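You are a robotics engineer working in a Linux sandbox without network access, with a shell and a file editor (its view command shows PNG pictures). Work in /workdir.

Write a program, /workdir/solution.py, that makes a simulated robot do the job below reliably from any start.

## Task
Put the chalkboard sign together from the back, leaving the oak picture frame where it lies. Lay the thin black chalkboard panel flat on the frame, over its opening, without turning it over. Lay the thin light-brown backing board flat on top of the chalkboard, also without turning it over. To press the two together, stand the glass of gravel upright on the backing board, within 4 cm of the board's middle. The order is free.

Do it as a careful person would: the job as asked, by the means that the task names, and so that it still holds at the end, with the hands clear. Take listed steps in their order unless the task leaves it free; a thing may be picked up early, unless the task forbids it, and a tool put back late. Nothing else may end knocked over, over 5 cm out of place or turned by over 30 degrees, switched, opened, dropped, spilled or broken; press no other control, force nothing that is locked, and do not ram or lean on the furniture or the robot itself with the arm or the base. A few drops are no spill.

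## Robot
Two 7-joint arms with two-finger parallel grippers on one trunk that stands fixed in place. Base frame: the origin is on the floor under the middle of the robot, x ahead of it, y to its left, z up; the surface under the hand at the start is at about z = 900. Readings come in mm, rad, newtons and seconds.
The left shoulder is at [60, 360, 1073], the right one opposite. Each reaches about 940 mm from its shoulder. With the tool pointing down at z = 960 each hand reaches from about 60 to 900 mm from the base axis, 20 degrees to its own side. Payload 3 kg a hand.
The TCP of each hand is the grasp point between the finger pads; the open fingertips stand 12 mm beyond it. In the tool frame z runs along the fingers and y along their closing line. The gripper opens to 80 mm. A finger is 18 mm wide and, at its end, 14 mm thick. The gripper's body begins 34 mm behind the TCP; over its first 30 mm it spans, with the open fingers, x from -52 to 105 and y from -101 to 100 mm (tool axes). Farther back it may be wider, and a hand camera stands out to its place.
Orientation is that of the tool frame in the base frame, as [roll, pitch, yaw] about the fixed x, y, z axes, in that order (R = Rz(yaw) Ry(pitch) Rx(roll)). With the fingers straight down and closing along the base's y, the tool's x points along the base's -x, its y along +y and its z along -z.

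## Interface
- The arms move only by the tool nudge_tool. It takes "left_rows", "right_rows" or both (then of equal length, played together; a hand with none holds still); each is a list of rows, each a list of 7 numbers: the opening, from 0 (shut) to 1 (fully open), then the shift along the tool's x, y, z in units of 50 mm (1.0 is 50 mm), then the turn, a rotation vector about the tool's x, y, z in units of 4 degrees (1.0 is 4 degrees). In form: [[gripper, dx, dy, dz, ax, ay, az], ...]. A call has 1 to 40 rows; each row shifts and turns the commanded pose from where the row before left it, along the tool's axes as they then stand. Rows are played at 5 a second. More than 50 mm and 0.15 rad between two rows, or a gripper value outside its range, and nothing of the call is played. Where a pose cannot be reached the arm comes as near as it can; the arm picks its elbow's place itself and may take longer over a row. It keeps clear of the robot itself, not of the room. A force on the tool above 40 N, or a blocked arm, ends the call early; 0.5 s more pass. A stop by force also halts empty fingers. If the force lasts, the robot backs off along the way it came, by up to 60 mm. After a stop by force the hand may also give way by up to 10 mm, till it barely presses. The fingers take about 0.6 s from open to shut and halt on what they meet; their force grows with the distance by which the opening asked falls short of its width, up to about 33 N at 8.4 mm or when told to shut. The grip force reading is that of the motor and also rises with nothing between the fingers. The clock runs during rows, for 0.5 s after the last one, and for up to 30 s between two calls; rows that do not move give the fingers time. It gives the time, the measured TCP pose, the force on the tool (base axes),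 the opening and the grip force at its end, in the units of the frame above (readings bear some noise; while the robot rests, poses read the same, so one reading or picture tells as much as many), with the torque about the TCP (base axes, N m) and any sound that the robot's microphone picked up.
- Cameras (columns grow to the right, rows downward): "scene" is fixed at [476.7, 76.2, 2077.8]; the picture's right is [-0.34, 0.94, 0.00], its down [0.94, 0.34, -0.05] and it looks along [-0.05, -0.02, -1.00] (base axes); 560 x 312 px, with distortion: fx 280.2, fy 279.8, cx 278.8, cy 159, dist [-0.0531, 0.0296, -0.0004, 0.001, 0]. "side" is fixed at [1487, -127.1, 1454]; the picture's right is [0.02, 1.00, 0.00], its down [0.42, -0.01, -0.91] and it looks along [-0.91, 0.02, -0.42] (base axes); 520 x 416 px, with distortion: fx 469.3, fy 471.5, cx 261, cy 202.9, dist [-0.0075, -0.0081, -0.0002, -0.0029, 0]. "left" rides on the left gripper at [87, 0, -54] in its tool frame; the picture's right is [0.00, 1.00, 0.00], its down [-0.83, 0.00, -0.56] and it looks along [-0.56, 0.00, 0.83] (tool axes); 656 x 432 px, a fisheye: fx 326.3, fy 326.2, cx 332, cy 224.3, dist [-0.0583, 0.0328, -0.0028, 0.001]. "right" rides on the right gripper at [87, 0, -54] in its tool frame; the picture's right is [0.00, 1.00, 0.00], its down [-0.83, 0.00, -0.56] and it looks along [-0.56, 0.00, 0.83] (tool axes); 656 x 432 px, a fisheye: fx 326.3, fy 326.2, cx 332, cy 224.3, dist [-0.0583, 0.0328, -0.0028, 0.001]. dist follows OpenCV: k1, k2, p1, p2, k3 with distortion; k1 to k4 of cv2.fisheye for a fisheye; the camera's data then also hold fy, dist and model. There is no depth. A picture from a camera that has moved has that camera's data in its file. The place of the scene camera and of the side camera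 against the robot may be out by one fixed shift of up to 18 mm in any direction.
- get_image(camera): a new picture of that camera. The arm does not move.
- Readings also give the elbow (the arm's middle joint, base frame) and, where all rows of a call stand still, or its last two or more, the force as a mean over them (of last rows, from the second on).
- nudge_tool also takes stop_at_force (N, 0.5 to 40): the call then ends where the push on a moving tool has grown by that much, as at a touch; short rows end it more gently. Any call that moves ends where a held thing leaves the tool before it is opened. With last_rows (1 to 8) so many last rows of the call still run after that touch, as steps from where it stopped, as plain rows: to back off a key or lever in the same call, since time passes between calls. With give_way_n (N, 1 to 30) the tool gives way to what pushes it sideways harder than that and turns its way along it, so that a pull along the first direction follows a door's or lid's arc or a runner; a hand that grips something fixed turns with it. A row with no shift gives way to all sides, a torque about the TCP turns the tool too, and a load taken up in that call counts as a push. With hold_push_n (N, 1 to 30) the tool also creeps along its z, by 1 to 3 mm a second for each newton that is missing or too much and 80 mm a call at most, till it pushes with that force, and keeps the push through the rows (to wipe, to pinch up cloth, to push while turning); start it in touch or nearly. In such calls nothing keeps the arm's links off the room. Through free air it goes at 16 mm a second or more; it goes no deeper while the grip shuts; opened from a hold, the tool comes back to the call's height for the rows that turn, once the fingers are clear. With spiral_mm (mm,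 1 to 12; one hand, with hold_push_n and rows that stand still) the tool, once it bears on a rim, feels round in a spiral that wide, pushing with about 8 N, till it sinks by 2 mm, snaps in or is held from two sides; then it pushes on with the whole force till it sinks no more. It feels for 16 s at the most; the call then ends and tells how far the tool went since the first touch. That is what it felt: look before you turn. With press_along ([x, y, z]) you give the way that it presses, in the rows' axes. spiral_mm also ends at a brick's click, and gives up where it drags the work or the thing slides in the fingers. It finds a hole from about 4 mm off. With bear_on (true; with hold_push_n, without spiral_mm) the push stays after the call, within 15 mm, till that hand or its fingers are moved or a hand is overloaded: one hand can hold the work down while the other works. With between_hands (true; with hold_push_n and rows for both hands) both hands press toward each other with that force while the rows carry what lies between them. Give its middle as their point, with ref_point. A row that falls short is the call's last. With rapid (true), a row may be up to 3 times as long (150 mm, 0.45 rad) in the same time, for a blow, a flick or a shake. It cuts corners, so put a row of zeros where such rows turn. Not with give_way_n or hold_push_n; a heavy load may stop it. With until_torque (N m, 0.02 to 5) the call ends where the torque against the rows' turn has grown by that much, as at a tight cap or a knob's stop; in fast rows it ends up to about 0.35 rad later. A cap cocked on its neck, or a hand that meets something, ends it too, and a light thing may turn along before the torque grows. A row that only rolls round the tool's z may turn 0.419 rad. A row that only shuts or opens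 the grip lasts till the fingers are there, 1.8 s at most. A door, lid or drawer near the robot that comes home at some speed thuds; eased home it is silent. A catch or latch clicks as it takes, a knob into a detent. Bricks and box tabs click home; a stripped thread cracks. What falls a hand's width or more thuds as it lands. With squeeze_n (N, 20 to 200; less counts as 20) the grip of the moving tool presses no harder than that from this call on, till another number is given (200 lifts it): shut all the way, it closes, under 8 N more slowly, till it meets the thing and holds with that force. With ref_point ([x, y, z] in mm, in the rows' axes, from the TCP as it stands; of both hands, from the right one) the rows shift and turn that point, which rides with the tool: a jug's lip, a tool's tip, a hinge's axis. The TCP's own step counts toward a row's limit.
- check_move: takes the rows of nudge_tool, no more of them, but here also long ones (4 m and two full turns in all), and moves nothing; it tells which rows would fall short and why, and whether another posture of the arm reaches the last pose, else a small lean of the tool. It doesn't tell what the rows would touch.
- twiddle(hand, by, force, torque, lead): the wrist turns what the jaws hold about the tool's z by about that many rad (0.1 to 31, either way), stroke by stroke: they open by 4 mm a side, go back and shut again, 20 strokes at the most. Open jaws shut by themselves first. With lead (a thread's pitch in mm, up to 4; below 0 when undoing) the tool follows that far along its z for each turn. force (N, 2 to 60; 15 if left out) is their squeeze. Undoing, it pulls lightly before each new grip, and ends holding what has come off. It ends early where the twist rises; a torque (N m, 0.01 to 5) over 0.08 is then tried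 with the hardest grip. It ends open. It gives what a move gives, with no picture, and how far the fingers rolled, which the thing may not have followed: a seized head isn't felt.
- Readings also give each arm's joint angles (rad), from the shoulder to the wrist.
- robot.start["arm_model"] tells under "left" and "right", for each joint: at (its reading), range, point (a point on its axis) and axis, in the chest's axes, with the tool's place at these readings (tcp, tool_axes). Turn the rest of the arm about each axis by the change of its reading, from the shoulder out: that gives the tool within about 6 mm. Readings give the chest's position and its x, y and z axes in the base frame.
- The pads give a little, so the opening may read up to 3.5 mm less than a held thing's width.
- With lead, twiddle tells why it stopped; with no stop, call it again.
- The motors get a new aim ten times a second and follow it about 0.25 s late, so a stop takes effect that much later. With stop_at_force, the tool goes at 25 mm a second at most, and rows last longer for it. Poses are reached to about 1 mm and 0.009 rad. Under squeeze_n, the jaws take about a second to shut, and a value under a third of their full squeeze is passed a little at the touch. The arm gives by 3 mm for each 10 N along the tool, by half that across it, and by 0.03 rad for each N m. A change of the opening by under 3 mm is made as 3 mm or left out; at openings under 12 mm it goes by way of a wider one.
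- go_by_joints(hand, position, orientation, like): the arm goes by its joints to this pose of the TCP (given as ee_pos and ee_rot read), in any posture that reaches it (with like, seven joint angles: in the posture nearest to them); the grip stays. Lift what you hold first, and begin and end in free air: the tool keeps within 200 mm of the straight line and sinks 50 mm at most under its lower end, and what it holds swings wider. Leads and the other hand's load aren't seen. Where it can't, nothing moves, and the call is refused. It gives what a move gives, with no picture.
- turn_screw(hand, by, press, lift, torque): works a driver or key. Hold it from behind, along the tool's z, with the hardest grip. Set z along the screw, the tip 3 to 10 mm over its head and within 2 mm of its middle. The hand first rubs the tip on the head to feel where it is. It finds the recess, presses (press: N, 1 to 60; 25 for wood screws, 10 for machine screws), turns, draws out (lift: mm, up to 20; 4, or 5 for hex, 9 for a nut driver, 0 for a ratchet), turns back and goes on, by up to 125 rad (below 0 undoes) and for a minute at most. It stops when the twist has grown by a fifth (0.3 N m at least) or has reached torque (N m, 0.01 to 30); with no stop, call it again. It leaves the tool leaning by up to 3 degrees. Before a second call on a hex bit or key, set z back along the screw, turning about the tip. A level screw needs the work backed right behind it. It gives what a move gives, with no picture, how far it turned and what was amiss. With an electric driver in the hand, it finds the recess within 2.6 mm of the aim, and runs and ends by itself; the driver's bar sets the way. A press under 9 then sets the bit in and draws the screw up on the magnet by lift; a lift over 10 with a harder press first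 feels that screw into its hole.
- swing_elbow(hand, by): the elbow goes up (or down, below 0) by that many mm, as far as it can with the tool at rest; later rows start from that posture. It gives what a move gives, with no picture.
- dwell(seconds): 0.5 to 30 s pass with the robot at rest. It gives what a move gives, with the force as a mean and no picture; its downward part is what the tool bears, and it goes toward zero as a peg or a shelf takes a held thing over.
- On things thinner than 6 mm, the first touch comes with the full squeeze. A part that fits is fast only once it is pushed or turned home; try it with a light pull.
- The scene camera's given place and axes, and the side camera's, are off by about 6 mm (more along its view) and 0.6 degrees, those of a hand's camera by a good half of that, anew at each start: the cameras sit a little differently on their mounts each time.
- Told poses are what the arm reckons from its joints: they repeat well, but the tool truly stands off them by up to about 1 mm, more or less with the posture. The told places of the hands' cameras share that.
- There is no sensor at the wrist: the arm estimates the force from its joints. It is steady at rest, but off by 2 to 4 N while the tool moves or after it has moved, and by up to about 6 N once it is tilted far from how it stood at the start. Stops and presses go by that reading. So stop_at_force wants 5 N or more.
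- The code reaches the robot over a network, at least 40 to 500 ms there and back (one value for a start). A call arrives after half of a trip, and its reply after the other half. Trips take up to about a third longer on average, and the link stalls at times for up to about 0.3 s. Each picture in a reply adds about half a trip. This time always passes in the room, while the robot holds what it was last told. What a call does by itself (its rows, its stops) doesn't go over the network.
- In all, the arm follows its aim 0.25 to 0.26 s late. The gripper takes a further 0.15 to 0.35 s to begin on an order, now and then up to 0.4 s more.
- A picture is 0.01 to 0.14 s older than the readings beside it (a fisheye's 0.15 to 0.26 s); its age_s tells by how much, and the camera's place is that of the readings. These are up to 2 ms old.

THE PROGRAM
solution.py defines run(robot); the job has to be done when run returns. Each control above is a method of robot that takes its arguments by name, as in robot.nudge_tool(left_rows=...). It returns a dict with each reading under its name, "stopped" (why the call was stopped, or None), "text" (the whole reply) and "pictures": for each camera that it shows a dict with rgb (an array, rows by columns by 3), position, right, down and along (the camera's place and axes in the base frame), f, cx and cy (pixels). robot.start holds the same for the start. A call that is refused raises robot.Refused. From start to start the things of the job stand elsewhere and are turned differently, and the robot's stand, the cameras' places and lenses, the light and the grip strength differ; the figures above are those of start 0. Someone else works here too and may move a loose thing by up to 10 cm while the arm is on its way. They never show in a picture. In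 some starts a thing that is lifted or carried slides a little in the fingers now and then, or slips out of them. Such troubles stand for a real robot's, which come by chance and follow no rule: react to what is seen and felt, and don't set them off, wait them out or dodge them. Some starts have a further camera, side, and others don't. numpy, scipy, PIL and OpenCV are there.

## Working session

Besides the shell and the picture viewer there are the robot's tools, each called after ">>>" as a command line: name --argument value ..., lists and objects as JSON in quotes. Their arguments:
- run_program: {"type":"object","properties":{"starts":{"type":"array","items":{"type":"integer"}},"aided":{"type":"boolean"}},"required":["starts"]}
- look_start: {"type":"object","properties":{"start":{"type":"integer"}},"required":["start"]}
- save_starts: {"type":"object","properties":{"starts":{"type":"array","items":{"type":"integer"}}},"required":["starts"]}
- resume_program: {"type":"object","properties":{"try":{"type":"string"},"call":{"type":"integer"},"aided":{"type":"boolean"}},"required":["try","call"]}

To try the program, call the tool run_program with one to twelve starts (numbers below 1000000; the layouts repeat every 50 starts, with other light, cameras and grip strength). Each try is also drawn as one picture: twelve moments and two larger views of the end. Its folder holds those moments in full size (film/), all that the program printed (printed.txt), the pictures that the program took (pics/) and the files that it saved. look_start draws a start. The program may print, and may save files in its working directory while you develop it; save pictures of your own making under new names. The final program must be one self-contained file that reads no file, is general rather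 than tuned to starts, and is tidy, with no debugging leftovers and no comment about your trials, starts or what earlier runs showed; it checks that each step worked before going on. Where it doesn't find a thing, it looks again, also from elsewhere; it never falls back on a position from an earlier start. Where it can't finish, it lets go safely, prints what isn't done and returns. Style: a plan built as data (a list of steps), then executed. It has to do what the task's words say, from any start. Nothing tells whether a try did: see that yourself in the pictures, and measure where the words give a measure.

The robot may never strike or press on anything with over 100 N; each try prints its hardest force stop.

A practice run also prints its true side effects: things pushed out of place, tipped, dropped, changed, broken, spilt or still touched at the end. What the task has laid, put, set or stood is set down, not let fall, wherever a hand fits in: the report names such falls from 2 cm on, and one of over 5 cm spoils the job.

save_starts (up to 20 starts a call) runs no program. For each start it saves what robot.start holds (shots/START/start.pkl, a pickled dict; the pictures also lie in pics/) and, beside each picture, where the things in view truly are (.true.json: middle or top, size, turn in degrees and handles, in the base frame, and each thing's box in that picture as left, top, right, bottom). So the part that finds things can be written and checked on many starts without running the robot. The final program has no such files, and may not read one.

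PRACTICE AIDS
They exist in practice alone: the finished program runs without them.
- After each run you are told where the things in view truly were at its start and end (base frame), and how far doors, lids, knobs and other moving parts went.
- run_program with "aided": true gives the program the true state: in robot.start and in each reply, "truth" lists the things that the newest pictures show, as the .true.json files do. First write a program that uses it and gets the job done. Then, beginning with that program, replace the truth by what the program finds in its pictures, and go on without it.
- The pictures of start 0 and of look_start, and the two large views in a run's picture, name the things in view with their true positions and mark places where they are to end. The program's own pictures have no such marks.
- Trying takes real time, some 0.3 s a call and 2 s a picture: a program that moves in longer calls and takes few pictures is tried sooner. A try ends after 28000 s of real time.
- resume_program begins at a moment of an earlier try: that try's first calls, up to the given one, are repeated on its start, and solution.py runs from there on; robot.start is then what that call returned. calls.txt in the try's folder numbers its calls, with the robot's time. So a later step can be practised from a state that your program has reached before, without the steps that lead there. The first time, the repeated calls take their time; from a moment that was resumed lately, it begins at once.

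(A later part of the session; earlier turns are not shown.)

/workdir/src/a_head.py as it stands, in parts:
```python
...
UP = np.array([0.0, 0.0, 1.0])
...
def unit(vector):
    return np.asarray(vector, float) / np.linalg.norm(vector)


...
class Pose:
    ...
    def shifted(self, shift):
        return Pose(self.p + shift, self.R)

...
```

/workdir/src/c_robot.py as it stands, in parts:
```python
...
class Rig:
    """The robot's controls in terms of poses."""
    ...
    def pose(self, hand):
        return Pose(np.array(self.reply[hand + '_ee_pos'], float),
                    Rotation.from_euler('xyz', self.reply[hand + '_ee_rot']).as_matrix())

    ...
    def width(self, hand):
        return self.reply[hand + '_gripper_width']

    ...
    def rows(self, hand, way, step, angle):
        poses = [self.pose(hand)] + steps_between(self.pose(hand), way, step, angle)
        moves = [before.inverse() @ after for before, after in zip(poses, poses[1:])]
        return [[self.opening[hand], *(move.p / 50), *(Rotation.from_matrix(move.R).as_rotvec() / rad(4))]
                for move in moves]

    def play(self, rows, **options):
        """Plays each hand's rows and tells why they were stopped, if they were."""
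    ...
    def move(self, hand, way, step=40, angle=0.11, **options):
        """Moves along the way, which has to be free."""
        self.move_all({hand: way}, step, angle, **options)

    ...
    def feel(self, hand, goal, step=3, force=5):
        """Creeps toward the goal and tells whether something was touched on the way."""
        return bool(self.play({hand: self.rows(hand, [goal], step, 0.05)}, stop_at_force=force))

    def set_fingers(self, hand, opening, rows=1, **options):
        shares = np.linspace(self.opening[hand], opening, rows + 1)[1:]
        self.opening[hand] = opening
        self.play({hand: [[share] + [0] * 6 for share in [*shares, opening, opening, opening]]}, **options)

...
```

>>> run_program --starts '[125,163,100,101,103,106,108,115,116,120,121,126]' --aided true

```text
start 125: the program ran to its end; ended at 434 s after 208 calls; force stops 0; side effects: none; picture: runs/021_start125/film.png
truly, at the start (base frame, mm): chalkboard panel middle [534.0, 416.0, 901.0], turned -170.0 degrees; oak picture frame middle [580.0, 0.0, 921.0], turned 0.0 degrees; backing board middle [520.0, -400.0, 901.0], turned -180.0 degrees; glass of gravel middle [832.0, 9.0, 950.0], turned 32.0 degrees; cordless glue gun middle [843.0, 293.0, 1025.0], turned -14.0 degrees; glue gun trigger middle [821.0, 298.0, 1038.0], slid to -0.0 (shut 0.0, open 14.0); battery pack middle [796.0, 304.0, 923.0], turned -14.0 degrees; cotton rag middle [717.0, -472.0, 907.0], its own corners [[673.0, -385.0, 907.0], [682.0, -588.0, 909.0], [794.0, -560.0, 901.0], [743.0, -358.0, 901.0]], 44% lying open
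truly, at the end (base frame, mm): chalkboard panel middle [580.0, 1.0, 938.0], turned -180.0 degrees; oak picture frame middle [580.0, 0.0, 921.0], turned 0.0 degrees; backing board middle [581.0, 0.0, 940.0], turned 180.0 degrees; glass of gravel middle [581.0, 0.0, 991.0], turned 32.0 degrees; cordless glue gun middle [843.0, 293.0, 1025.0], turned -14.0 degrees; glue gun trigger middle [821.0, 298.0, 1038.0], slid to -0.0 (shut 0.0, open 14.0)
truly, parts that move: glue gun trigger slides from 0 (shut) to 14 (open) mm: -0 at the start, -0 to -0 on the way, -0 at the end; glue gun switch slides from 0 (shut) to 11 (open) mm: 11 at the start, 11 to 11 on the way, 11 at the end; staple gun lever turns from 0 (shut) to 25 (open) degrees: -0 at the start, -0 to -0 on the way, -0 at the end
The sign is put together and the glass stands on it.

start 163: the program ran to its end; ended at 382 s after 190 calls; force stops 0; side effects: none; picture: runs/021_start163/film.png
truly, at the start (base frame, mm): chalkboard panel middle [420.0, 410.0, 901.0], turned 0.0 degrees; oak picture frame middle [466.0, 0.0, 921.0], turned 2.0 degrees; backing board middle [420.0, -400.0, 901.0], turned 180.0 degrees; glass of gravel middle [929.0, -68.0, 950.0], turned -89.0 degrees; cordless glue gun middle [743.0, 292.0, 1025.0], turned -14.0 degrees; glue gun trigger middle [721.0, 298.0, 1038.0], slid to -0.0 (shut 0.0, open 14.0); cotton rag middle [617.0, -472.0, 907.0], its own corners [[573.0, -385.0, 907.0], [582.0, -588.0, 909.0], [694.0, -560.0, 901.0], [643.0, -358.0, 901.0]], 44% lying open; battery pack middle [696.0, 304.0, 923.0], turned -14.0 degrees; lettering sheet middle [805.0, -462.0, 900.0], its own corners [[669.0, -350.0, 900.0], [662.0, -565.0,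 900.0], [941.0, -575.0, 900.0], [948.0, -359.0, 900.0]], 100% lying open; staple gun lever middle [932.0, -346.0, 911.0], turned to -0.0 degrees (shut 0.0, open 25.0)
truly, at the end (base frame, mm): chalkboard panel middle [466.0, 1.0, 938.0], turned 2.0 degrees; oak picture frame middle [466.0, 0.0, 921.0], turned 2.0 degrees; backing board middle [465.0, 0.0, 940.0], turned -178.0 degrees; glass of gravel middle [469.0, 0.0, 991.0], turned -89.0 degrees; cordless glue gun middle [743.0, 292.0, 1025.0], turned -14.0 degrees; glue gun trigger middle [721.0, 298.0, 1038.0], slid to -0.0 (shut 0.0, open 14.0); battery pack middle [696.0, 304.0, 923.0], turned -14.0 degrees
truly, parts that move: glue gun trigger slides from 0 (shut) to 14 (open) mm: -0 at the start, -0 to -0 on the way, -0 at the end; staple gun lever turns from 0 (shut) to 25 (open) degrees: -0 at the start, -0 to -0 on the way, -0 at the end; glue gun switch slides from 0 (shut) to 11 (open) mm: 11 at the start, 11 to 11 on the way, 11 at the end
Could not check the sign: the glass was not found
Could not clear the hands: there is no free way back for the right hand
Could not pick up the glass: there is no free way back for the right hand
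Could not clear the hands: there is no free way back for the right hand
Could not pick up the glass: there is no free way back for the right hand
Could not clear the hands: there is no free way back for the right hand
Could not pick up the glass: there is no free way back for the right hand
Could not clear the hands: there is no free way back for the right hand
Could not pick up the glass: there is no free way back for the right hand
Could not clear the hands: there is no free way back for the right hand
Could not pick up the glass: there is no free way back for the right hand
Could not clear the hands: there is no free way back for the right hand
Not done: pick up the glass; stand the glass on the backing board; check the sign

start 100: the program ran to its end; ended at 344 s after 188 calls; force stops 0; side effects: none; picture: runs/021_start100/film.png
truly, at the start (base frame, mm): chalkboard panel middle [483.0, 349.0, 901.0], turned -88.0 degrees; oak picture frame middle [530.0, 0.0, 921.0], turned 0.0 degrees; backing board middle [470.0, -400.0, 901.0], turned -180.0 degrees; glass of gravel middle [818.0, 54.0, 950.0], turned 143.0 degrees; cordless glue gun middle [793.0, 293.0, 1025.0], turned -14.0 degrees; glue gun trigger middle [771.0, 298.0, 1038.0], slid to -0.0 (shut 0.0, open 14.0); glue gun switch middle [754.0, 329.0, 1088.0], slid to 11.0 (shut 0.0, open 11.0); battery pack middle [746.0, 304.0, 923.0], turned -14.0 degrees; cotton rag middle [667.0, -472.0, 907.0], its own corners [[623.0, -385.0, 907.0], [632.0, -588.0, 909.0], [744.0, -560.0, 901.0], [693.0, -358.0, 901.0]], 44% lying open; masking tape middle [600.0, -695.0, 912.0], turned -70.0 degrees; chalk marker middle [689.0, -670.0, 908.0], turned 2.0 degrees; lettering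 sheet middle [855.0, -462.0, 900.0], its own corners [[719.0, -349.0, 900.0], [712.0, -565.0, 900.0], [991.0, -574.0, 900.0], [998.0, -359.0, 900.0]], 100% lying open; pencil middle [715.0, -685.0, 904.0], turned 86.0 degrees; berry sprig middle [442.0, -751.0, 912.0], turned -20.0 degrees; marker cap middle [693.0, -723.0, 909.0], turned 2.0 degrees
truly, at the end (base frame, mm): chalkboard panel middle [530.0, 1.0, 938.0], turned -180.0 degrees; oak picture frame middle [530.0, 0.0, 921.0], turned 0.0 degrees; backing board middle [531.0, 0.0, 940.0], turned 180.0 degrees; glass of gravel middle [530.0, 1.0, 991.0], turned 143.0 degrees; glue gun switch middle [754.0, 329.0, 1088.0], slid to 11.0 (shut 0.0, open 11.0); cordless glue gun middle [793.0, 293.0, 1025.0], turned -14.0 degrees; glue gun trigger middle [771.0, 298.0, 1038.0], slid to -0.0 (shut 0.0, open 14.0)
truly, parts that move: glue gun trigger slides from 0 (shut) to 14 (open) mm: -0 at the start, -0 to -0 on the way, -0 at the end; glue gun switch slides from 0 (shut) to 11 (open) mm: 11 at the start, 11 to 11 on the way, 11 at the end; staple gun lever turns from 0 (shut) to 25 (open) degrees: -0 at the start, -0 to -0 on the way, -0 at the end
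The sign is put together and the glass stands on it.

start 101: the program ran to its end; ended at 354 s after 192 calls; force stops 0; side effects: none; picture: runs/021_start101/film.png
truly, at the start (base frame, mm): chalkboard panel middle [441.0, 397.0, 901.0], turned -7.0 degrees; oak picture frame middle [452.0, -21.0, 921.0], turned -3.0 degrees; backing board middle [420.0, -400.0, 901.0], turned -180.0 degrees; glass of gravel middle [907.0, -74.0, 950.0], turned -109.0 degrees; cotton rag middle [617.0, -472.0, 907.0], its own corners [[573.0, -385.0, 907.0], [582.0, -588.0, 909.0], [694.0, -560.0, 901.0], [643.0, -358.0, 901.0]], 44% lying open; glue gun switch middle [704.0, 329.0, 1088.0], slid to 11.0 (shut 0.0, open 11.0); cordless glue gun middle [743.0, 293.0, 1025.0], turned -14.0 degrees; glue gun trigger middle [721.0, 298.0, 1038.0], slid to -0.0 (shut 0.0, open 14.0); chalk marker middle [639.0, -670.0, 908.0], turned 2.0 degrees; lettering sheet middle [805.0, -462.0, 900.0], its own corners [[669.0, -349.0, 900.0], [662.0, -565.0, 900.0], [941.0, -574.0, 900.0], [948.0, -359.0, 900.0]], 100% lying open; masking tape middle [550.0, -695.0, 912.0], turned -70.0 degrees; battery pack middle [696.0, 304.0, 923.0], turned -14.0 degrees; pencil middle [665.0, -685.0, 904.0], turned 86.0 degrees; marker cap middle [643.0, -723.0, 909.0], turned 2.0 degrees; silk dahlia middle [744.0, -690.0, 921.0], turned -70.0 degrees; berry sprig middle [392.0, -751.0, 912.0], turned -20.0 degrees
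truly, at the end (base frame, mm): chalkboard panel middle [452.0, -20.0, 938.0], turned -3.0 degrees; oak picture frame middle [452.0, -21.0, 921.0], turned -3.0 degrees; backing board middle [453.0, -20.0, 940.0], turned 177.0 degrees; glass of gravel middle [451.0, -19.0, 991.0], turned -109.0 degrees; glue gun switch middle [704.0, 329.0, 1088.0], slid to 11.0 (shut 0.0, open 11.0); cordless glue gun middle [743.0, 293.0, 1025.0], turned -14.0 degrees; glue gun trigger middle [721.0, 298.0, 1038.0], slid to -0.0 (shut 0.0, open 14.0); battery pack middle [696.0, 304.0, 923.0], turned -14.0 degrees
truly, parts that move: glue gun switch slides from 0 (shut) to 11 (open) mm: 11 at the start, 11 to 11 on the way, 11 at the end; glue gun trigger slides from 0 (shut) to 14 (open) mm: -0 at the start, -0 to -0 on the way, -0 at the end; staple gun lever turns from 0 (shut) to 25 (open) degrees: -0 at the start, -0 to -0 on the way, -0 at the end
The sign is put together and the glass stands on it.

start 103: the program ran to its end; ended at 387 s after 199 calls; force stops 0; side effects: none; picture: runs/021_start103/film.png
truly, at the start (base frame, mm): chalkboard panel middle [470.0, 410.0, 901.0], turned 0.0 degrees; oak picture frame middle [530.0, 0.0, 921.0], turned 0.0 degrees; backing board middle [470.0, -400.0, 901.0], turned 180.0 degrees; glass of gravel middle [861.0, 16.0, 950.0], turned -26.0 degrees; cordless glue gun middle [793.0, 292.0, 1025.0], turned -14.0 degrees; glue gun trigger middle [771.0, 298.0, 1038.0], slid to -0.0 (shut 0.0, open 14.0); cotton rag middle [667.0, -472.0, 907.0], its own corners [[623.0, -385.0, 907.0], [632.0, -588.0, 909.0], [744.0, -560.0, 901.0], [693.0, -358.0, 901.0]], 44% lying open; battery pack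 middle [746.0, 304.0, 923.0], turned -14.0 degrees; lettering sheet middle [855.0, -462.0, 900.0], its own corners [[719.0, -350.0, 900.0], [712.0, -565.0, 900.0], [991.0, -575.0, 900.0], [998.0, -359.0, 900.0]], 100% lying open
truly, at the end (base frame, mm): chalkboard panel middle [530.0, 1.0, 938.0], turned 0.0 degrees; oak picture frame middle [530.0, 0.0, 921.0], turned 0.0 degrees; backing board middle [531.0, 0.0, 940.0], turned -180.0 degrees; glass of gravel middle [530.0, 1.0, 991.0], turned -26.0 degrees; cordless glue gun middle [793.0, 292.0, 1025.0], turned -14.0 degrees; glue gun trigger middle [771.0, 298.0, 1038.0], slid to -0.0 (shut 0.0, open 14.0)
truly, parts that move: glue gun trigger slides from 0 (shut) to 14 (open) mm: -0 at the start, -0 to -0 on the way, -0 at the end; glue gun switch slides from 0 (shut) to 11 (open) mm: 11 at the start, 11 to 11 on the way, 11 at the end; staple gun lever turns from 0 (shut) to 25 (open) degrees: -0 at the start, -0 to -0 on the way, -0 at the end
Could not slide the chalkboard to the table's edge: the chalkboard is not seen where it was
The sign is put together and the glass stands on it.

start 106: the program ran to its end; ended at 355 s after 172 calls; force stops 0; side effects: none; picture: runs/021_start106/film.png
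truly, at the start (base frame, mm): chalkboard panel middle [391.0, 434.0, 901.0], turned 86.0 degrees; oak picture frame middle [430.0, 0.0, 921.0], turned 0.0 degrees; backing board middle [370.0, -400.0, 901.0], turned -180.0 degrees; glass of gravel middle [622.0, -273.0, 950.0], turned -157.0 degrees; cotton rag middle [567.0, -472.0, 907.0], its own corners [[523.0, -385.0, 907.0], [532.0, -588.0, 909.0], [644.0, -560.0, 901.0], [593.0, -358.0, 901.0]], 44% lying open; masking tape middle [500.0, -695.0, 912.0], turned -70.0 degrees; chalk marker middle [589.0, -670.0, 908.0], turned 2.0 degrees; pencil middle [615.0, -685.0, 904.0], turned 86.0 degrees; lettering sheet middle [755.0, -462.0, 900.0], its own corners [[619.0, -349.0, 900.0], [612.0, -565.0, 900.0], [891.0, -574.0, 900.0], [898.0, -359.0, 900.0]], 100% lying open; marker cap middle [593.0, -723.0, 909.0], turned 2.0 degrees; berry sprig middle [342.0, -751.0, 912.0], turned -20.0 degrees; silk dahlia middle [694.0, -690.0, 921.0], turned -70.0 degrees; cordless glue gun middle [693.0, 293.0, 1025.0], turned -14.0 degrees; glue gun trigger middle [671.0, 298.0, 1038.0], slid to -0.0 (shut 0.0, open 14.0)
truly, at the end (base frame, mm): chalkboard panel middle [430.0, 0.0, 938.0], turned 0.0 degrees; oak picture frame middle [430.0, 0.0, 921.0], turned 0.0 degrees; backing board middle [429.0, -2.0, 940.0], turned 180.0 degrees; glass of gravel middle [429.0, -1.0, 991.0], turned -157.0 degrees; cordless glue gun middle [693.0, 293.0, 1025.0], turned -14.0 degrees; glue gun trigger middle [671.0, 298.0, 1038.0], slid to -0.0 (shut 0.0, open 14.0); battery pack middle [646.0, 304.0, 923.0], turned -14.0 degrees
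truly, parts that move: glue gun trigger slides from 0 (shut) to 14 (open) mm: -0 at the start, -0 to -0 on the way, -0 at the end; glue gun switch slides from 0 (shut) to 11 (open) mm: 11 at the start, 11 to 11 on the way, 11 at the end; staple gun lever turns from 0 (shut) to 25 (open) degrees: -0 at the start, -0 to -0 on the way, -0 at the end
The sign is put together and the glass stands on it.

start 108: the program ran to its end; ended at 593 s after 230 calls; force stops 0; side effects: none; picture: runs/021_start108/film.png
truly, at the start (base frame, mm): chalkboard panel middle [434.0, 365.0, 901.0], turned 93.0 degrees; oak picture frame middle [444.0, -8.0, 921.0], turned -3.0 degrees; backing board middle [420.0, -400.0, 901.0], turned -180.0 degrees; glass of gravel middle [736.0, 134.0, 950.0], turned -104.0 degrees; glue gun switch middle [704.0, 329.0, 1088.0], slid to 11.0 (shut 0.0, open 11.0); cordless glue gun middle [743.0, 293.0, 1025.0], turned -14.0 degrees; glue gun trigger middle [721.0, 298.0, 1038.0], slid to -0.0 (shut 0.0, open 14.0); battery pack middle [696.0, 304.0, 923.0], turned -14.0 degrees; cotton rag middle [617.0, -472.0, 907.0], its own corners [[573.0, -385.0, 907.0], [582.0, -588.0, 909.0], [694.0, -560.0, 901.0], [643.0, -358.0, 901.0]], 44% lying open
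truly, at the end (base frame, mm): chalkboard panel middle [445.0, -7.0, 938.0], turned -2.0 degrees; oak picture frame middle [444.0, -8.0, 921.0], turned -3.0 degrees; backing board middle [445.0, -8.0, 940.0], turned 177.0 degrees; glass of gravel middle [736.0, 134.0, 950.0], turned -104.0 degrees; glue gun switch middle [704.0, 329.0, 1088.0], slid to 11.0 (shut 0.0, open 11.0); cordless glue gun middle [743.0, 293.0, 1025.0], turned -14.0 degrees; glue gun trigger middle [721.0, 298.0, 1038.0], slid to -0.0 (shut 0.0, open 14.0); battery pack middle [696.0, 304.0, 923.0], turned -14.0 degrees
truly, parts that move: glue gun switch slides from 0 (shut) to 11 (open) mm: 11 at the start, 11 to 11 on the way, 11 at the end; glue gun trigger slides from 0 (shut) to 14 (open) mm: -0 at the start, -0 to -0 on the way, -0 at the end
Could not pick up the glass: neither hand has a free way to the glass
Could not pick up the glass: neither hand has a free way to the glass
Could not pick up the glass: neither hand has a free way to the glass
Could not pick up the glass: neither hand has a free way to the glass
Could not pick up the glass: neither hand has a free way to the glass
Could not pick up the glass: neither hand has a free way to the glass
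Not done: pick up the glass; stand the glass on the backing board; check the sign

start 115: the program ran to its end; ended at 407 s after 215 calls; force stops 0; side effects: none; picture: runs/021_start115/film.png
truly, at the start (base frame, mm): chalkboard panel middle [408.0, 535.0, 901.0], turned 2.0 degrees; oak picture frame middle [578.0, 55.0, 921.0], turned 86.0 degrees; backing board middle [420.0, -350.0, 901.0], turned 180.0 degrees; glass of gravel middle [889.0, 110.0, 950.0], turned -171.0 degrees; cordless glue gun middle [743.0, 342.0, 1025.0], turned -14.0 degrees; glue gun trigger middle [721.0, 348.0, 1038.0], slid to -0.0 (shut 0.0, open 14.0); cotton rag middle [617.0, -422.0, 907.0], its own corners [[573.0, -335.0, 907.0], [582.0, -538.0, 909.0], [694.0, -510.0, 901.0], [643.0, -308.0, 901.0]], 44% lying open; battery pack middle [696.0, 354.0, 923.0], turned -14.0 degrees; lettering sheet middle [805.0, -412.0, 900.0], its own corners [[669.0, -300.0, 900.0], [662.0, -515.0, 900.0], [941.0, -525.0, 900.0], [948.0, -309.0, 900.0]], 100% lying open
truly, at the end (base frame, mm): chalkboard panel middle [579.0, 54.0, 938.0], turned -93.0 degrees; oak picture frame middle [578.0, 55.0, 921.0], turned 86.0 degrees; backing board middle [578.0, 54.0, 940.0], turned -94.0 degrees; glass of gravel middle [578.0, 54.0, 991.0], turned -171.0 degrees; cordless glue gun middle [743.0, 342.0, 1025.0], turned -14.0 degrees; glue gun trigger middle [721.0, 348.0, 1038.0], slid to -0.0 (shut 0.0, open 14.0); battery pack middle [696.0, 354.0, 923.0], turned -14.0 degrees
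truly, parts that move: glue gun trigger slides from 0 (shut) to 14 (open) mm: -0 at the start, -0 to -0 on the way, -0 at the end; glue gun switch slides from 0 (shut) to 11 (open) mm: 11 at the start, 11 to 11 on the way, 11 at the end; staple gun lever turns from 0 (shut) to 25 (open) degrees: -0 at the start, -0 to -0 on the way, -0 at the end
Could not pick up the glass: the glass is not seen where it was
The sign is put together and the glass stands on it.

start 116: the program ran to its end; ended at 376 s after 214 calls; force stops 0; side effects: none; picture: runs/021_start116/film.png
truly, at the start (base frame, mm): chalkboard panel middle [505.0, 422.0, 901.0], turned -179.0 degrees; oak picture frame middle [534.0, -22.0, 921.0], turned -73.0 degrees; backing board middle [470.0, -400.0, 901.0], turned -180.0 degrees; glass of gravel middle [877.0, 7.0, 950.0], turned -96.0 degrees; glue gun switch middle [754.0, 329.0, 1088.0], slid to 11.0 (shut 0.0, open 11.0); cordless glue gun middle [793.0, 293.0, 1025.0], turned -14.0 degrees; glue gun trigger middle [771.0, 298.0, 1038.0], slid to -0.0 (shut 0.0, open 14.0); battery pack middle [746.0, 304.0, 923.0], turned -14.0 degrees; cotton rag middle [667.0, -472.0, 907.0], its own corners [[623.0, -385.0, 907.0], [632.0, -588.0, 909.0], [744.0, -560.0, 901.0], [693.0, -358.0, 901.0]], 44% lying open
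truly, at the end (base frame, mm): chalkboard panel middle [534.0, -23.0, 938.0], turned 106.0 degrees; oak picture frame middle [534.0, -22.0, 921.0], turned -73.0 degrees; backing board middle [534.0, -23.0, 940.0], turned -74.0 degrees; glass of gravel middle [535.0, -23.0, 991.0], turned -61.0 degrees; glue gun switch middle [754.0, 329.0, 1088.0], slid to 11.0 (shut 0.0, open 11.0); cordless glue gun middle [793.0, 293.0, 1025.0], turned -14.0 degrees; glue gun trigger middle [771.0, 298.0, 1038.0], slid to -0.0 (shut 0.0, open 14.0)
truly, parts that move: glue gun switch slides from 0 (shut) to 11 (open) mm: 11 at the start, 11 to 11 on the way, 11 at the end; glue gun trigger slides from 0 (shut) to 14 (open) mm: -0 at the start, -0 to -0 on the way, -0 at the end; staple gun lever turns from 0 (shut) to 25 (open) degrees: -0 at the start, -0 to -0 on the way, -0 at the end
Could not slide the chalkboard to the table's edge: the chalkboard is not seen where it was
Could not stand the glass on the backing board: a move was stopped: stopped in row 4 (left hand): the held thing left the tool; the commanded pose is now the measured one
The sign is put together and the glass stands on it.

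start 120: the program ran to its end; ended at 521 s after 257 calls; force stops 0; side effects: none; picture: runs/021_start120/film.png
truly, at the start (base frame, mm): chalkboard panel middle [459.0, 370.0, 901.0], turned 172.0 degrees; oak picture frame middle [626.0, 5.0, 921.0], turned 90.0 degrees; backing board middle [420.0, -400.0, 901.0], turned -180.0 degrees; glass of gravel middle [924.0, -164.0, 950.0], turned 23.0 degrees; cotton rag middle [617.0, -472.0, 907.0], its own corners [[573.0, -385.0, 907.0], [582.0, -588.0, 909.0], [694.0, -560.0, 901.0], [643.0, -358.0, 901.0]], 44% lying open; cordless glue gun middle [743.0, 293.0, 1025.0], turned -14.0 degrees; glue gun trigger middle [721.0, 298.0, 1038.0], slid to -0.0 (shut 0.0, open 14.0); battery pack middle [696.0, 304.0, 923.0], turned -14.0 degrees; lettering sheet middle [805.0, -462.0, 900.0], its own corners [[669.0, -349.0, 900.0], [662.0, -565.0, 900.0], [941.0, -574.0, 900.0], [948.0, -359.0, 900.0]], 100% lying open; chalk marker middle [639.0, -670.0, 908.0], turned 2.0 degrees; masking tape middle [550.0, -695.0, 912.0], turned -70.0 degrees
truly, at the end (base frame, mm): chalkboard panel middle [626.0, 4.0, 938.0], turned 90.0 degrees; oak picture frame middle [626.0, 5.0, 921.0], turned 90.0 degrees; backing board middle [627.0, 4.0, 940.0], turned -90.0 degrees; glass of gravel middle [629.0, 7.0, 991.0], turned 22.0 degrees; cordless glue gun middle [743.0, 293.0, 1025.0], turned -14.0 degrees; glue gun trigger middle [721.0, 298.0, 1038.0], slid to -0.0 (shut 0.0, open 14.0); battery pack middle [696.0, 304.0, 923.0], turned -14.0 degrees
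truly, parts that move: glue gun trigger slides from 0 (shut) to 14 (open) mm: -0 at the start, -0 to -0 on the way, -0 at the end; glue gun switch slides from 0 (shut) to 11 (open) mm: 11 at the start, 11 to 11 on the way, 11 at the end; staple gun lever turns from 0 (shut) to 25 (open) degrees: -0 at the start, -0 to -0 on the way, -0 at the end
Could not lay the backing board on the frame: the backing board is not seen in the hand
Could not lay the backing board on the frame: the backing board is not seen in the hand
The sign is put together and the glass stands on it.

start 121: the program ran to its end; ended at 470 s after 248 calls; force stops 0; side effects: gravel cup tipped; spilled 37 ml or g; something was spilt; picture: runs/021_start121/film.png
truly, at the start (base frame, mm): chalkboard panel middle [353.0, 486.0, 901.0], turned 179.0 degrees; oak picture frame middle [425.0, 75.0, 921.0], turned 88.0 degrees; backing board middle [370.0, -350.0, 901.0], turned -180.0 degrees; glass of gravel middle [908.0, 22.0, 950.0], turned -5.0 degrees; cordless glue gun middle [693.0, 343.0, 1025.0], turned -14.0 degrees; glue gun trigger middle [671.0, 348.0, 1038.0], slid to -0.0 (shut 0.0, open 14.0); cotton rag middle [567.0, -422.0, 907.0], its own corners [[523.0, -335.0, 907.0], [532.0, -538.0, 909.0], [644.0, -510.0, 901.0], [593.0, -308.0, 901.0]], 44% lying open; battery pack middle [646.0, 354.0, 923.0], turned -14.0 degrees; lettering sheet middle [755.0, -412.0, 900.0], its own corners [[619.0, -299.0, 900.0], [612.0, -515.0, 900.0], [891.0, -524.0, 900.0], [898.0, -309.0, 900.0]], 100% lying open; chalk marker middle [589.0, -620.0, 908.0], turned 2.0 degrees; staple gun lever middle [882.0, -296.0, 911.0], turned to -0.0 degrees (shut 0.0,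 open 25.0); masking tape middle [500.0, -645.0, 912.0], turned -70.0 degrees; pencil middle [615.0, -635.0, 904.0], turned 86.0 degrees
truly, at the end (base frame, mm): chalkboard panel middle [424.0, 76.0, 938.0], turned 88.0 degrees; oak picture frame middle [425.0, 75.0, 921.0], turned 88.0 degrees; backing board middle [424.0, 75.0, 940.0], turned -92.0 degrees; glass of gravel middle [745.0, 37.0, 935.0], turned 62.0 degrees; cordless glue gun middle [693.0, 343.0, 1025.0], turned -14.0 degrees; glue gun trigger middle [671.0, 348.0, 1038.0], slid to -0.0 (shut 0.0, open 14.0); battery pack middle [646.0, 354.0, 923.0], turned -14.0 degrees; cotton rag middle [567.0, -422.0, 907.0], its own corners [[523.0, -335.0, 907.0], [532.0, -538.0, 909.0], [644.0, -510.0, 901.0], [593.0, -308.0, 901.0]], 44% lying open
truly, parts that move: glue gun trigger slides from 0 (shut) to 14 (open) mm: -0 at the start, -0 to -0 on the way, -0 at the end; staple gun lever turns from 0 (shut) to 25 (open) degrees: -0 at the start, -0 to -0 on the way, -0 at the end; glue gun switch slides from 0 (shut) to 11 (open) mm: 11 at the start, 11 to 11 on the way, 11 at the end
Could not slide the chalkboard to the table's edge: the chalkboard is not seen where it was
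Could not stand the glass on the backing board: a move was stopped: stopped in row 12 (left hand): the held thing left the tool; the commanded pose is now the measured one
Could not pick up the glass: the glass was not found
Could not pick up the glass: the glass was not found
Could not pick up the glass: the glass was not found
Could not pick up the glass: the glass was not found
Not done: pick up the glass; stand the glass on the backing board; check the sign

start 126: the program ran to its end; ended at 440 s after 198 calls; force stops 0; side effects: none; picture: runs/021_start126/film.png
truly, at the start (base frame, mm): chalkboard panel middle [400.0, 446.0, 901.0], turned -7.0 degrees; oak picture frame middle [582.0, 28.0, 921.0], turned -85.0 degrees; backing board middle [370.0, -350.0, 901.0], turned 180.0 degrees; glass of gravel middle [902.0, -33.0, 950.0], turned 52.0 degrees; glue gun trigger middle [671.0, 348.0, 1038.0], slid to -0.0 (shut 0.0, open 14.0); cotton rag middle [567.0, -422.0, 907.0], its own corners [[523.0, -335.0, 907.0], [532.0, -538.0, 909.0], [644.0, -510.0, 901.0], [593.0, -308.0, 901.0]], 44% lying open; cordless glue gun middle [693.0, 342.0, 1025.0], turned -14.0 degrees; lettering sheet middle [755.0, -412.0, 900.0], its own corners [[619.0, -300.0, 900.0], [612.0, -515.0, 900.0], [891.0, -525.0, 900.0], [898.0, -309.0, 900.0]], 100% lying open; battery pack middle [646.0, 354.0, 923.0], turned -14.0 degrees; staple gun lever middle [882.0, -296.0, 911.0], turned to -0.0 degrees (shut 0.0, open 25.0); chalk marker middle [589.0, -620.0, 908.0], turned 2.0 degrees
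truly, at the end (base frame, mm): chalkboard panel middle [302.0, 610.0, 901.0], turned -19.0 degrees; oak picture frame middle [582.0, 28.0, 921.0], turned -85.0 degrees; backing board middle [370.0, -350.0, 901.0], turned 180.0 degrees; glass of gravel middle [902.0, -33.0, 950.0], turned 52.0 degrees; cordless glue gun middle [693.0, 342.0, 1025.0], turned -14.0 degrees; glue gun trigger middle [671.0, 348.0, 1038.0], slid to -0.0 (shut 0.0, open 14.0); battery pack middle [646.0, 354.0, 923.0], turned -14.0 degrees
truly, parts that move: glue gun trigger slides from 0 (shut) to 14 (open) mm: -0 at the start, -0 to -0 on the way, -0 at the end; staple gun lever turns from 0 (shut) to 25 (open) degrees: -0 at the start, -0 to -0 on the way, -0 at the end; glue gun switch slides from 0 (shut) to 11 (open) mm: 11 at the start, 11 to 11 on the way, 11 at the end
Could not lay the chalkboard on the frame: the chalkboard is not seen in the hand
Could not lay the chalkboard on the frame: the chalkboard is not seen in the hand
Could not lay the chalkboard on the frame: the chalkboard is not seen in the hand
Could not lay the chalkboard on the frame: the chalkboard is not seen in the hand
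Could not clear the hands: there is no free way back for the right hand
Could not slide the chalkboard to the table's edge: the right hand has no free way to its lookout
Could not clear the hands: there is no free way back for the right hand
Could not slide the chalkboard to the table's edge: the right hand has no free way to its lookout
Could not clear the hands: there is no free way back for the right hand
Not done: slide the chalkboard to the table's edge; pick up the chalkboard; lay the chalkboard on the frame; seat the chalkboard in the rebate; slide the backing board to the table's edge; pick up the backing board; lay the backing board on the frame; seat the backing board in the rebate; pick up the glass; stand the glass on the backing board; check the sign
```

```bash
cd /workdir; for s in 163 108 115 121 116; do echo == $s; sed -n '/pick up the glass/,$p' runs/021_start$s/log.txt | head -14 | cut -c1-190; done; for s in 120 126; do echo == $s; grep -B5 -A1 -m1 "SETBACK" runs/021_start$s/log.txt | cut -c1-190; done; tail -12 runs/021_start126/log.txt | cut -c1-190
```

```text
== 163
174  344 pick up the glass
177  348  glass right [927.5 -67.  900. ] 0.68 0.14 err [-1.5  1. ] 89.0 | z 950.0 tilt 0
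180  352  rim (array([-0.5, -0.5]), 0.48)
183  362 stand the glass on the backing board
190  382 check the sign
190  382 SETBACK the glass was not found {'reach': 60}
190  382 pick up the glass
190  382 SETBACK there is no free way back for the right hand {'reach': 15}
190  382 pick up the glass
190  382 SETBACK there is no free way back for the right hand {'reach': 15}
190  382 pick up the glass
190  382 SETBACK there is no free way back for the right hand {'reach': 15}
190  382 pick up the glass
190  382 SETBACK there is no free way back for the right hand {'reach': 15}
== 108
182  358 pick up the glass
185  361  glass left [736. 134. 900.] 0.54 0.20 err [0. 0.] -76.0 | z 950.0 tilt 0
189  382  glass right [735.5 134.  900. ] 0.59 0.15 err [-0.5  0. ] -76.0 | z 950.0 tilt 0
189  382 SETBACK neither hand has a free way to the glass {'load': 47, 'glue': 119, 'reach': 134}
190  395 pick up the glass
193  398  glass left [735.5 134.5 900. ] 0.52 0.20 err [-0.5  0.5] -76.0 | z 950.0 tilt 0
197  418  glass right [735.5 134.  900. ] 0.58 0.12 err [-0.5  0. ] -76.0 | z 950.0 tilt 0
197  418 SETBACK neither hand has a free way to the glass {'load': 41, 'glue': 113, 'reach': 146}
198  432 pick up the glass
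201  435  glass left [736.  134.5 900. ] 0.54 0.20 err [0.  0.5] -76.0 | z 950.0 tilt 0
205  456  glass right [735.5 134.  900. ] 0.56 0.12 err [-0.5  0. ] -76.0 | z 950.0 tilt 0
205  456 SETBACK neither hand has a free way to the glass {'load': 41, 'glue': 113, 'reach': 146}
206  471 pick up the glass
209  474  glass left [736. 134. 900.] 0.54 0.21 err [0. 0.] -76.0 | z 950.0 tilt 0
== 115
188  363 pick up the glass
191  366  glass left [889. 110. 900.] 0.69 0.30 err [0. 0.] -9.0 | z 950.0 tilt 0
194  370 SETBACK the glass is not seen where it was {'reach': 15}
195  373 pick up the glass
198  376  glass left [889.  110.5 900. ] 0.71 0.29 err [0.  0.5] -9.0 | z 950.0 tilt 0
201  380  rim (array([11. , -3.5]), 0.21)
204  388 stand the glass on the backing board
211  402 check the sign
214  405  glass left [578.5  55.  941. ] 0.58 0.14 err [0.5 1. ] -9.0 | z 991.0 tilt 0
215  407 cpu 33
== 121
181  369 pick up the glass
184  373  glass left [909.   19.5 900. ] 0.68 0.25 err [ 1.  -2.5] 5.0 | z 950.0 tilt 0
187  377  rim (array([0. , 0.5]), 0.46)
190  387 stand the glass on the backing board
192  392   stopped: stopped in row 12 (left hand): the held thing left the tool; the commanded pose is now the measured one [ 704.7   46.1 1006.1] [1.6, 0.1, 1.0]
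192  392 SETBACK a move was stopped: stopped in row 12 (left hand): the held thing left the tool; the commanded pose is now the measured one {'reach': 1}
193  394  holds False 0.0 17.5
196  402 pick up the glass
208  414 SETBACK the glass was not found {}
209  418 pick up the glass
221  432 SETBACK the glass was not found {}
222  435 pick up the glass
234  449 SETBACK the glass was not found {}
235  451 pick up the glass
== 116
179  314 pick up the glass
182  317  glass left [876.5   7.5 900. ] 0.79 0.17 err [-0.5  0.5] -84.0 | z 950.0 tilt 0
185  321  rim (array([ 3. , -0.5]), 0.41)
188  330 stand the glass on the backing board
190  332   stopped: stopped in row 4 (left hand): the held thing left the tool; the commanded pose is now the measured one [ 801.6    4.2 1003.9] [-1.9, 0.9, 0.1]
190  332 SETBACK a move was stopped: stopped in row 4 (left hand): the held thing left the tool; the commanded pose is now the measured one {}
191  334  holds False 0.0 29.1
194  342 pick up the glass
197  345  CHANGED ('changed', 'glass', array([845.5,  -9.5, 900. ]))
197  345  glass left [845.5  -9.5 900. ] 0.75 0.15 err [-0.5  0.5] 63.0 | z 950.0 tilt 0
200  348  rim (array([ 2.5, -1. ]), 0.41)
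203  357 stand the glass on the backing board
210  370 check the sign
213  373  glass left [534.5 -22.  941. ] 0.54 0.11 err [-0.5  1. ] 61.0 | z 991.0 tilt 0
== 120
125  248  pinched 25 10 19 1.6 33.1
130  256  hold (np.float64(2.0), (0, 77), 'err [-0.9  1.2] -0.1 | z 1059.0 tilt 0') || expected err [-1.1 -0.2] 0.0 | 
131  258 lay the backing board on the frame
134  261  frame left [626.4   5.6] -90.2 9999 err [0.4 0.6] -0.2 | z 921.0 tilt 0
140  273  hold None || expected err [-0.1 -0.7] -0.3 |
140  273 SETBACK the backing board is not seen in the hand {'reach': 23, 'glue': 18, 'load': 20, 'right': 2}
152  308 slide the backing board to the table's edge
== 126
 57  106  pinched 25 10 12 2.3 28.1
 62  113  hold (np.float64(8.1), (0, 88), 'err [ 1.2 -8.7] 0.4 | z 1060.0 tilt 0') || expected err [-1.3 -2.1] 0.1 | 
 63  114 lay the chalkboard on the frame
 66  117  frame right [582.4  25.6] -85.3 8659 err [ 0.4 -2.4] -0.3 | z 921.0 tilt 0
 72  132  hold None || expected err [-2.9  0.5] -0.6 |
 72  132 SETBACK the chalkboard is not seen in the hand {'reach': 23, 'glue': 19, 'load': 18, 'left': 1}
 84  167 slide the chalkboard to the table's edge
171  379  hold (np.float64(8.3), (0, 97), 'err [ 0.5 -9.7] 0.3 | z 1060.0 tilt 0') || expected err [ 0.1 -1.9] 0.2 | 
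171  379 lay the chalkboard on the frame
174  382  frame right [582.1  25.7] -85.3 8759 err [ 0.1 -2.3] -0.3 | z 921.0 tilt 0
180  397  hold None || expected err [-1.1 -0.5] -0.5 |
180  397 SETBACK the chalkboard is not seen in the hand {'reach': 23, 'glue': 19, 'load': 18, 'left': 1}
190  422 slide the chalkboard to the table's edge
193  430  panel [301.8 609.2] -18.8 err [-0.2 -0.8] 0.2 | z 901.0 tilt 0
193  430 SETBACK the right hand has no free way to its lookout {'reach': 45}
194  432 slide the chalkboard to the table's edge
197  436  panel [301.8 608.9] -18.8 err [-0.2 -1.1] 0.2 | z 901.0 tilt 0
197  436 SETBACK the right hand has no free way to its lookout {'reach': 45}
198  440 cpu 51
```

```bash
cd /workdir; ls runs/021_start121 runs/021_start121/film; sed -n '186,196p' runs/021_start121/calls.txt | cut -c1-260; sed -n '186,193p' runs/021_start116/calls.txt | cut -c1-200
```

```text
runs/021_start121:
calls.txt
film
film.png
log.txt
pics
printed.txt
solution.py
views.pkl

runs/021_start121/film:
00_0s.png
01_24s.png
02_50s.png
03_75s.png
04_102s.png
05_129s.png
06_158s.png
07_202s.png
08_255s.png
09_318s.png
10_394s.png
11_470s.png
186 377.0 s dwell
187 377.2 s get_image
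188 382.5 s nudge_tool
189 384.6 s nudge_tool
190 387.2 s nudge_tool
191 388.5 s nudge_tool
192 391.6 s nudge_tool
193 393.8 s dwell
194 396.2 s nudge_tool
195 397.8 s nudge_tool
196 401.7 s nudge_tool
186 325.3 s nudge_tool
187 327.5 s nudge_tool
188 329.9 s nudge_tool
189 330.9 s nudge_tool
190 332.4 s nudge_tool
191 334.5 s dwell
192 337.1 s nudge_tool
193 338.5 s nudge_tool
```

```bash
cd /workdir; cat > dev/probe.py <<'EOF'

np.set_printoptions(precision=1, suppress=True, linewidth=200)
def run(robot):
    rig = Rig.__new__(Rig); rig.robot = robot; rig.reply = robot.start; rig.opening = {'left': 1.0, 'right': 1.0}; h = 'left'
    def show(tag):
        r = rig.reply; t = [x for x in r.get('truth') or [] if x['name'] == 'glass of gravel']
        print(tag, '%.1f' % r['time'], rig.pose(h).p, 'w', rig.width(h), 'f', r[h + '_finger_force'], r[h + '_contact_force'], (r['stopped'] or '')[:60], t and (t[0]['centre'], t[0].get('tilt')))
    show('start %.0f' % np.degrees(np.arcsin(-rig.pose(h).R[2, 2])))
    rig.set_fingers(h, OPEN, rows=4); show('shut')
    g = rig.pose(h); d = unit(np.array([425 - 909., 75 - 20, 0]))
    rig.play({h: rig.rows(h, [g.shifted(UP * LIFT)], 18, .06)}); show('lift')
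    rig.play({h: rig.rows(h, [g.shifted(UP * LIFT + d * 250)], STEP, .06)}); show('carry')
    rig.reply = robot.dwell(seconds=1.5); show('dwell')
    rig.reply = robot.get_image(camera='scene'); show('scene')
EOF
mkp(){ (cat src/a_head.py; echo 'DEBUG=0'; cat src/b_vision.py src/c_robot.py; echo "$1"; cat dev/probe.py) > solution.py; }; mkp "OPEN=0; LIFT=18; STEP=18"
```

```text
(no output)
```

>>> resume_program --try "021_start121" --call 189 --aided true

```text
start 121: the program crashed; ended at 394 s after 5 calls; force stops 0; side effects: none; picture: runs/022_start121/film.png
truly, at the start (base frame, mm): chalkboard panel middle [353.0, 486.0, 901.0], turned 179.0 degrees; oak picture frame middle [425.0, 75.0, 921.0], turned 88.0 degrees; backing board middle [370.0, -350.0, 901.0], turned -180.0 degrees; glass of gravel middle [908.0, 22.0, 950.0], turned -5.0 degrees; cordless glue gun middle [693.0, 343.0, 1025.0], turned -14.0 degrees; glue gun trigger middle [671.0, 348.0, 1038.0], slid to -0.0 (shut 0.0, open 14.0); cotton rag middle [567.0, -422.0, 907.0], its own corners [[523.0, -335.0, 907.0], [532.0, -538.0, 909.0], [644.0, -510.0, 901.0], [593.0, -308.0, 901.0]], 44% lying open; battery pack middle [646.0, 354.0, 923.0], turned -14.0 degrees; lettering sheet middle [755.0, -412.0, 900.0], its own corners [[619.0, -299.0, 900.0], [612.0, -515.0, 900.0], [891.0, -524.0, 900.0], [898.0, -309.0, 900.0]], 100% lying open; chalk marker middle [589.0, -620.0, 908.0], turned 2.0 degrees; staple gun lever middle [882.0, -296.0, 911.0], turned to -0.0 degrees (shut 0.0, open 25.0); masking tape middle [500.0, -645.0, 912.0], turned -70.0 degrees; pencil middle [615.0, -635.0, 904.0], turned 86.0 degrees
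truly, at the end (base frame, mm): chalkboard panel middle [424.0, 76.0, 938.0], turned 88.0 degrees; oak picture frame middle [425.0, 75.0, 921.0], turned 88.0 degrees; backing board middle [424.0, 75.0, 940.0], turned -92.0 degrees; glass of gravel middle [823.0, 21.0, 950.0], turned -3.0 degrees; glue gun trigger middle [671.0, 348.0, 1038.0], slid to -0.0 (shut 0.0, open 14.0); cordless glue gun middle [693.0, 343.0, 1025.0], turned -14.0 degrees; battery pack middle [646.0, 354.0, 923.0], turned -14.0 degrees; staple gun lever middle [882.0, -296.0, 911.0], turned to -0.0 degrees (shut 0.0, open 25.0); staple gun middle [954.0, -288.0, 911.0], turned -90.0 degrees; cotton rag middle [567.0, -422.0, 907.0], its own corners [[523.0, -335.0, 907.0], [532.0, -538.0, 909.0], [644.0, -510.0, 901.0], [593.0, -308.0, 901.0]], 44% lying open
truly, parts that move: glue gun trigger slides from 0 (shut) to 14 (open) mm: -0 at the start, -0 to -0 on the way, -0 at the end; staple gun lever turns from 0 (shut) to 25 (open) degrees: -0 at the start, -0 to -0 on the way, -0 at the end
start 45 384.6 [903.   22.6 986.8] w 80.0 f 0.1 [1.3, 1.8, 0.8]  ([908.0, 22.0, 950.0], 0)
shut 387.2 [903.2  22.5 988.5] w 74.0 f 21.8 [1.0, 4.6, 2.5]  ([908.0, 22.0, 950.0], 0)
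lift 388.4 [ 902.8   21.4 1006. ] w 74.2 f 21.8 [1.1, 0.5, 0.2]  ([907.0, 20.0, 950.0], 0)
carry 391.5 [ 707.2   45.8 1006.6] w 0.0 f 17.4 [0.9, 0.1, 1.4] stopped in row 12 (left hand): the held thing left the tool; ([823.0, 21.0, 950.0], 0)
dwell 393.7 [ 707.2   45.8 1006.6] w 0.0 f 17.3 [0.7, -0.6, 1.2]  ([823.0, 21.0, 950.0], 0)
Traceback (most recent call last):
  File "solution.py", line 644, in run
    rig.reply = robot.get_image(camera='scene'); show('scene')
                                                 ~~~~^^^^^^^^^
  File "solution.py", line 637, in show
    print(tag, '%.1f' % r['time'], rig.pose(h).p, 'w', rig.width(h), 'f', r[h + '_finger_force'], r[h + '_contact_force'], (r['stopped'] or '')[:60], t and (t[0]['centre'], t[0].get('tilt')))
                        ~^^^^^^^^
KeyError: 'time'
```

```bash
cd /workdir; cat > dev/probe.py <<'EOF'

np.set_printoptions(precision=1, suppress=True, linewidth=200)
def run(robot):
    rig = Rig.__new__(Rig); rig.robot = robot; rig.reply = robot.start; rig.opening = {'left': 1.0, 'right': 1.0}; h = 'left'
    def show(tag):
        r = rig.reply; t = [x for x in r.get('truth') or [] if x['name'] == 'glass of gravel']
        print(tag, '%.1f' % r['time'], rig.pose(h).p, 'w', rig.width(h), 'f', r[h + '_finger_force'], r[h + '_contact_force'], (r['stopped'] or '')[:60], t and (t[0]['centre'], t[0].get('tilt')), list(r.get('pictures', [])))
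    show('start %.0f' % np.degrees(np.arcsin(-rig.pose(h).R[2, 2])))
    for attempt in range(2):
        g = rig.pose(h)
        rig.set_fingers(h, OPEN, rows=4); show('shut')
        for z in (4, 8, 12, 18):
            rig.play({h: rig.rows(h, [g.shifted(UP * z)], 18, .06)}); show('lift')
        rig.reply = robot.dwell(seconds=1.5); show('dwell')
        rig.feel(h, g); rig.set_fingers(h, 1, rows=2); rig.move(h, [g]); show('open')
EOF
mkp(){ (cat src/a_head.py; echo 'DEBUG=0'; cat src/b_vision.py src/c_robot.py; echo "$1"; cat dev/probe.py) > solution.py; }; mkp "OPEN=0; LIFT=18; STEP=18"
```

```text
(no output)
```

>>> resume_program --try "021_start121" --call 189 --aided true

```text
start 121: the program ran to its end; ended at 413 s after 18 calls; force stops 0; side effects: none; picture: runs/023_start121/film.png
truly, at the start (base frame, mm): chalkboard panel middle [353.0, 486.0, 901.0], turned 179.0 degrees; oak picture frame middle [425.0, 75.0, 921.0], turned 88.0 degrees; backing board middle [370.0, -350.0, 901.0], turned -180.0 degrees; glass of gravel middle [908.0, 22.0, 950.0], turned -5.0 degrees; cordless glue gun middle [693.0, 343.0, 1025.0], turned -14.0 degrees; glue gun trigger middle [671.0, 348.0, 1038.0], slid to -0.0 (shut 0.0, open 14.0); cotton rag middle [567.0, -422.0, 907.0], its own corners [[523.0, -335.0, 907.0], [532.0, -538.0, 909.0], [644.0, -510.0, 901.0], [593.0, -308.0, 901.0]], 44% lying open; battery pack middle [646.0, 354.0, 923.0], turned -14.0 degrees; lettering sheet middle [755.0, -412.0, 900.0], its own corners [[619.0, -299.0, 900.0], [612.0, -515.0, 900.0], [891.0, -524.0, 900.0], [898.0, -309.0, 900.0]], 100% lying open; chalk marker middle [589.0, -620.0, 908.0], turned 2.0 degrees; staple gun lever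 middle [882.0, -296.0, 911.0], turned to -0.0 degrees (shut 0.0, open 25.0); masking tape middle [500.0, -645.0, 912.0], turned -70.0 degrees; pencil middle [615.0, -635.0, 904.0], turned 86.0 degrees
truly, at the end (base frame, mm): oak picture frame middle [425.0, 75.0, 921.0], turned 88.0 degrees; backing board middle [424.0, 75.0, 940.0], turned -92.0 degrees; glass of gravel middle [908.0, 21.0, 950.0], turned -4.0 degrees; staple gun middle [954.0, -288.0, 911.0], turned -90.0 degrees; staple gun lever middle [882.0, -296.0, 911.0], turned to -0.0 degrees (shut 0.0, open 25.0); glue gun trigger middle [671.0, 348.0, 1038.0], slid to -0.0 (shut 0.0, open 14.0); cordless glue gun middle [693.0, 343.0, 1025.0], turned -14.0 degrees; battery pack middle [646.0, 354.0, 923.0], turned -14.0 degrees; cotton rag middle [567.0, -422.0, 907.0], its own corners [[523.0, -335.0, 907.0], [532.0, -538.0, 909.0], [644.0, -510.0, 901.0], [593.0, -308.0, 901.0]], 44% lying open
truly, parts that move: glue gun trigger slides from 0 (shut) to 14 (open) mm: -0 at the start, -0 to -0 on the way, -0 at the end; staple gun lever turns from 0 (shut) to 25 (open) degrees: -0 at the start, -0 to -0 on the way, -0 at the end
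start 45 384.6 [903.   22.6 986.8] w 80.0 f 0.1 [1.3, 1.8, 0.8]  ([908.0, 22.0, 950.0], 0) []
shut 387.2 [903.2  22.5 988.5] w 74.0 f 21.8 [1.0, 4.6, 2.5]  ([908.0, 22.0, 950.0], 0) []
lift 388.2 [902.8  21.7 988.5] w 74.0 f 21.8 [2.1, 3.0, -1.8]  ([908.0, 21.0, 950.0], 0) []
lift 389.3 [903.5  23.5 996. ] w 74.0 f 22.1 [1.5, 1.0, -5.1]  ([908.0, 23.0, 957.0], 1) []
lift 390.2 [902.8  22.5 999. ] w 74.0 f 21.7 [2.0, 0.8, -5.0]  ([908.0, 21.0, 960.0], 0) []
lift 391.5 [ 903.1   22.2 1004.1] w 74.0 f 22.0 [1.4, 0.7, -3.3]  ([908.0, 21.0, 966.0], 0) []
dwell 393.7 [ 902.9   22.5 1004.8] w 74.0 f 22.1 [1.3, 0.5, -3.5]  ([908.0, 21.0, 966.0], 0) []
open 399.1 [903.   22.1 986.5] w 80.0 f 0.0 [0.2, 1.3, 1.2]  ([908.0, 21.0, 950.0], 0) []
shut 401.6 [903.1  22.4 986.7] w 74.0 f 21.7 [0.1, 1.2, 1.2]  ([908.0, 21.0, 950.0], 0) []
lift 402.5 [903.   22.3 988.5] w 74.0 f 21.7 [0.0, 0.8, -3.7]  ([908.0, 21.0, 952.0], 0) []
lift 403.5 [903.   22.1 996.4] w 74.0 f 22.3 [1.1, 0.7, -5.5]  ([908.0, 21.0, 960.0], 0) []
lift 404.5 [902.7  22.  997.5] w 74.0 f 21.4 [1.4, -0.5, -5.3]  ([908.0, 21.0, 961.0], 0) []
lift 405.5 [ 903.5   22.2 1005.7] w 74.0 f 21.9 [1.3, 1.2, -6.3]  ([908.0, 21.0, 969.0], 0) []
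dwell 407.7 [ 903.4   22.2 1005.2] w 74.0 f 22.5 [1.3, 1.2, -6.3]  ([908.0, 21.0, 969.0], 0) []
open 412.7 [903.1  22.  986.8] w 80.0 f 0.0 [1.2, 0.9, 1.5]  ([908.0, 21.0, 950.0], 0) []
```

```bash
cd /workdir; cat > dev/probe.py <<'EOF'

np.set_printoptions(precision=1, suppress=True, linewidth=200)
def run(robot):
    rig = Rig.__new__(Rig); rig.robot = robot; rig.reply = robot.start; rig.opening = {'left': 1.0, 'right': 1.0}; h = 'left'
    def show(tag):
        r = rig.reply; t = [x for x in r.get('truth') or [] if x['name'] == 'glass of gravel']
        print(tag, '%.1f' % r['time'], rig.pose(h).p, 'w', rig.width(h), 'f', r[h + '_finger_force'], r[h + '_contact_force'], (r['stopped'] or '')[:60], t and (t[0]['centre'], t[0].get('tilt')))
    rig.set_fingers(h, OPEN, rows=4); show('shut')
    g = rig.pose(h); d = unit(np.array([425 - 909., 75 - 20, 0]))
    rig.play({h: rig.rows(h, [g.shifted(UP * LIFT)], STEP, .06)}); show('lift')
    rig.reply = robot.dwell(seconds=.5); show('dwell')
    for k in range(1, 8):
        stop = rig.play({h: rig.rows(h, [g.shifted(UP * LIFT + d * 30 * k)], 18, .06)}); show('carry')
        if stop: break
    rig.reply = robot.dwell(seconds=1.5); show('dwell')
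EOF
mkp(){ (cat src/a_head.py; echo 'DEBUG=0'; cat src/b_vision.py src/c_robot.py; echo "$1"; cat dev/probe.py) > solution.py; }; mkp "OPEN=0; LIFT=18; STEP=18"
```

```text
(no output)
```

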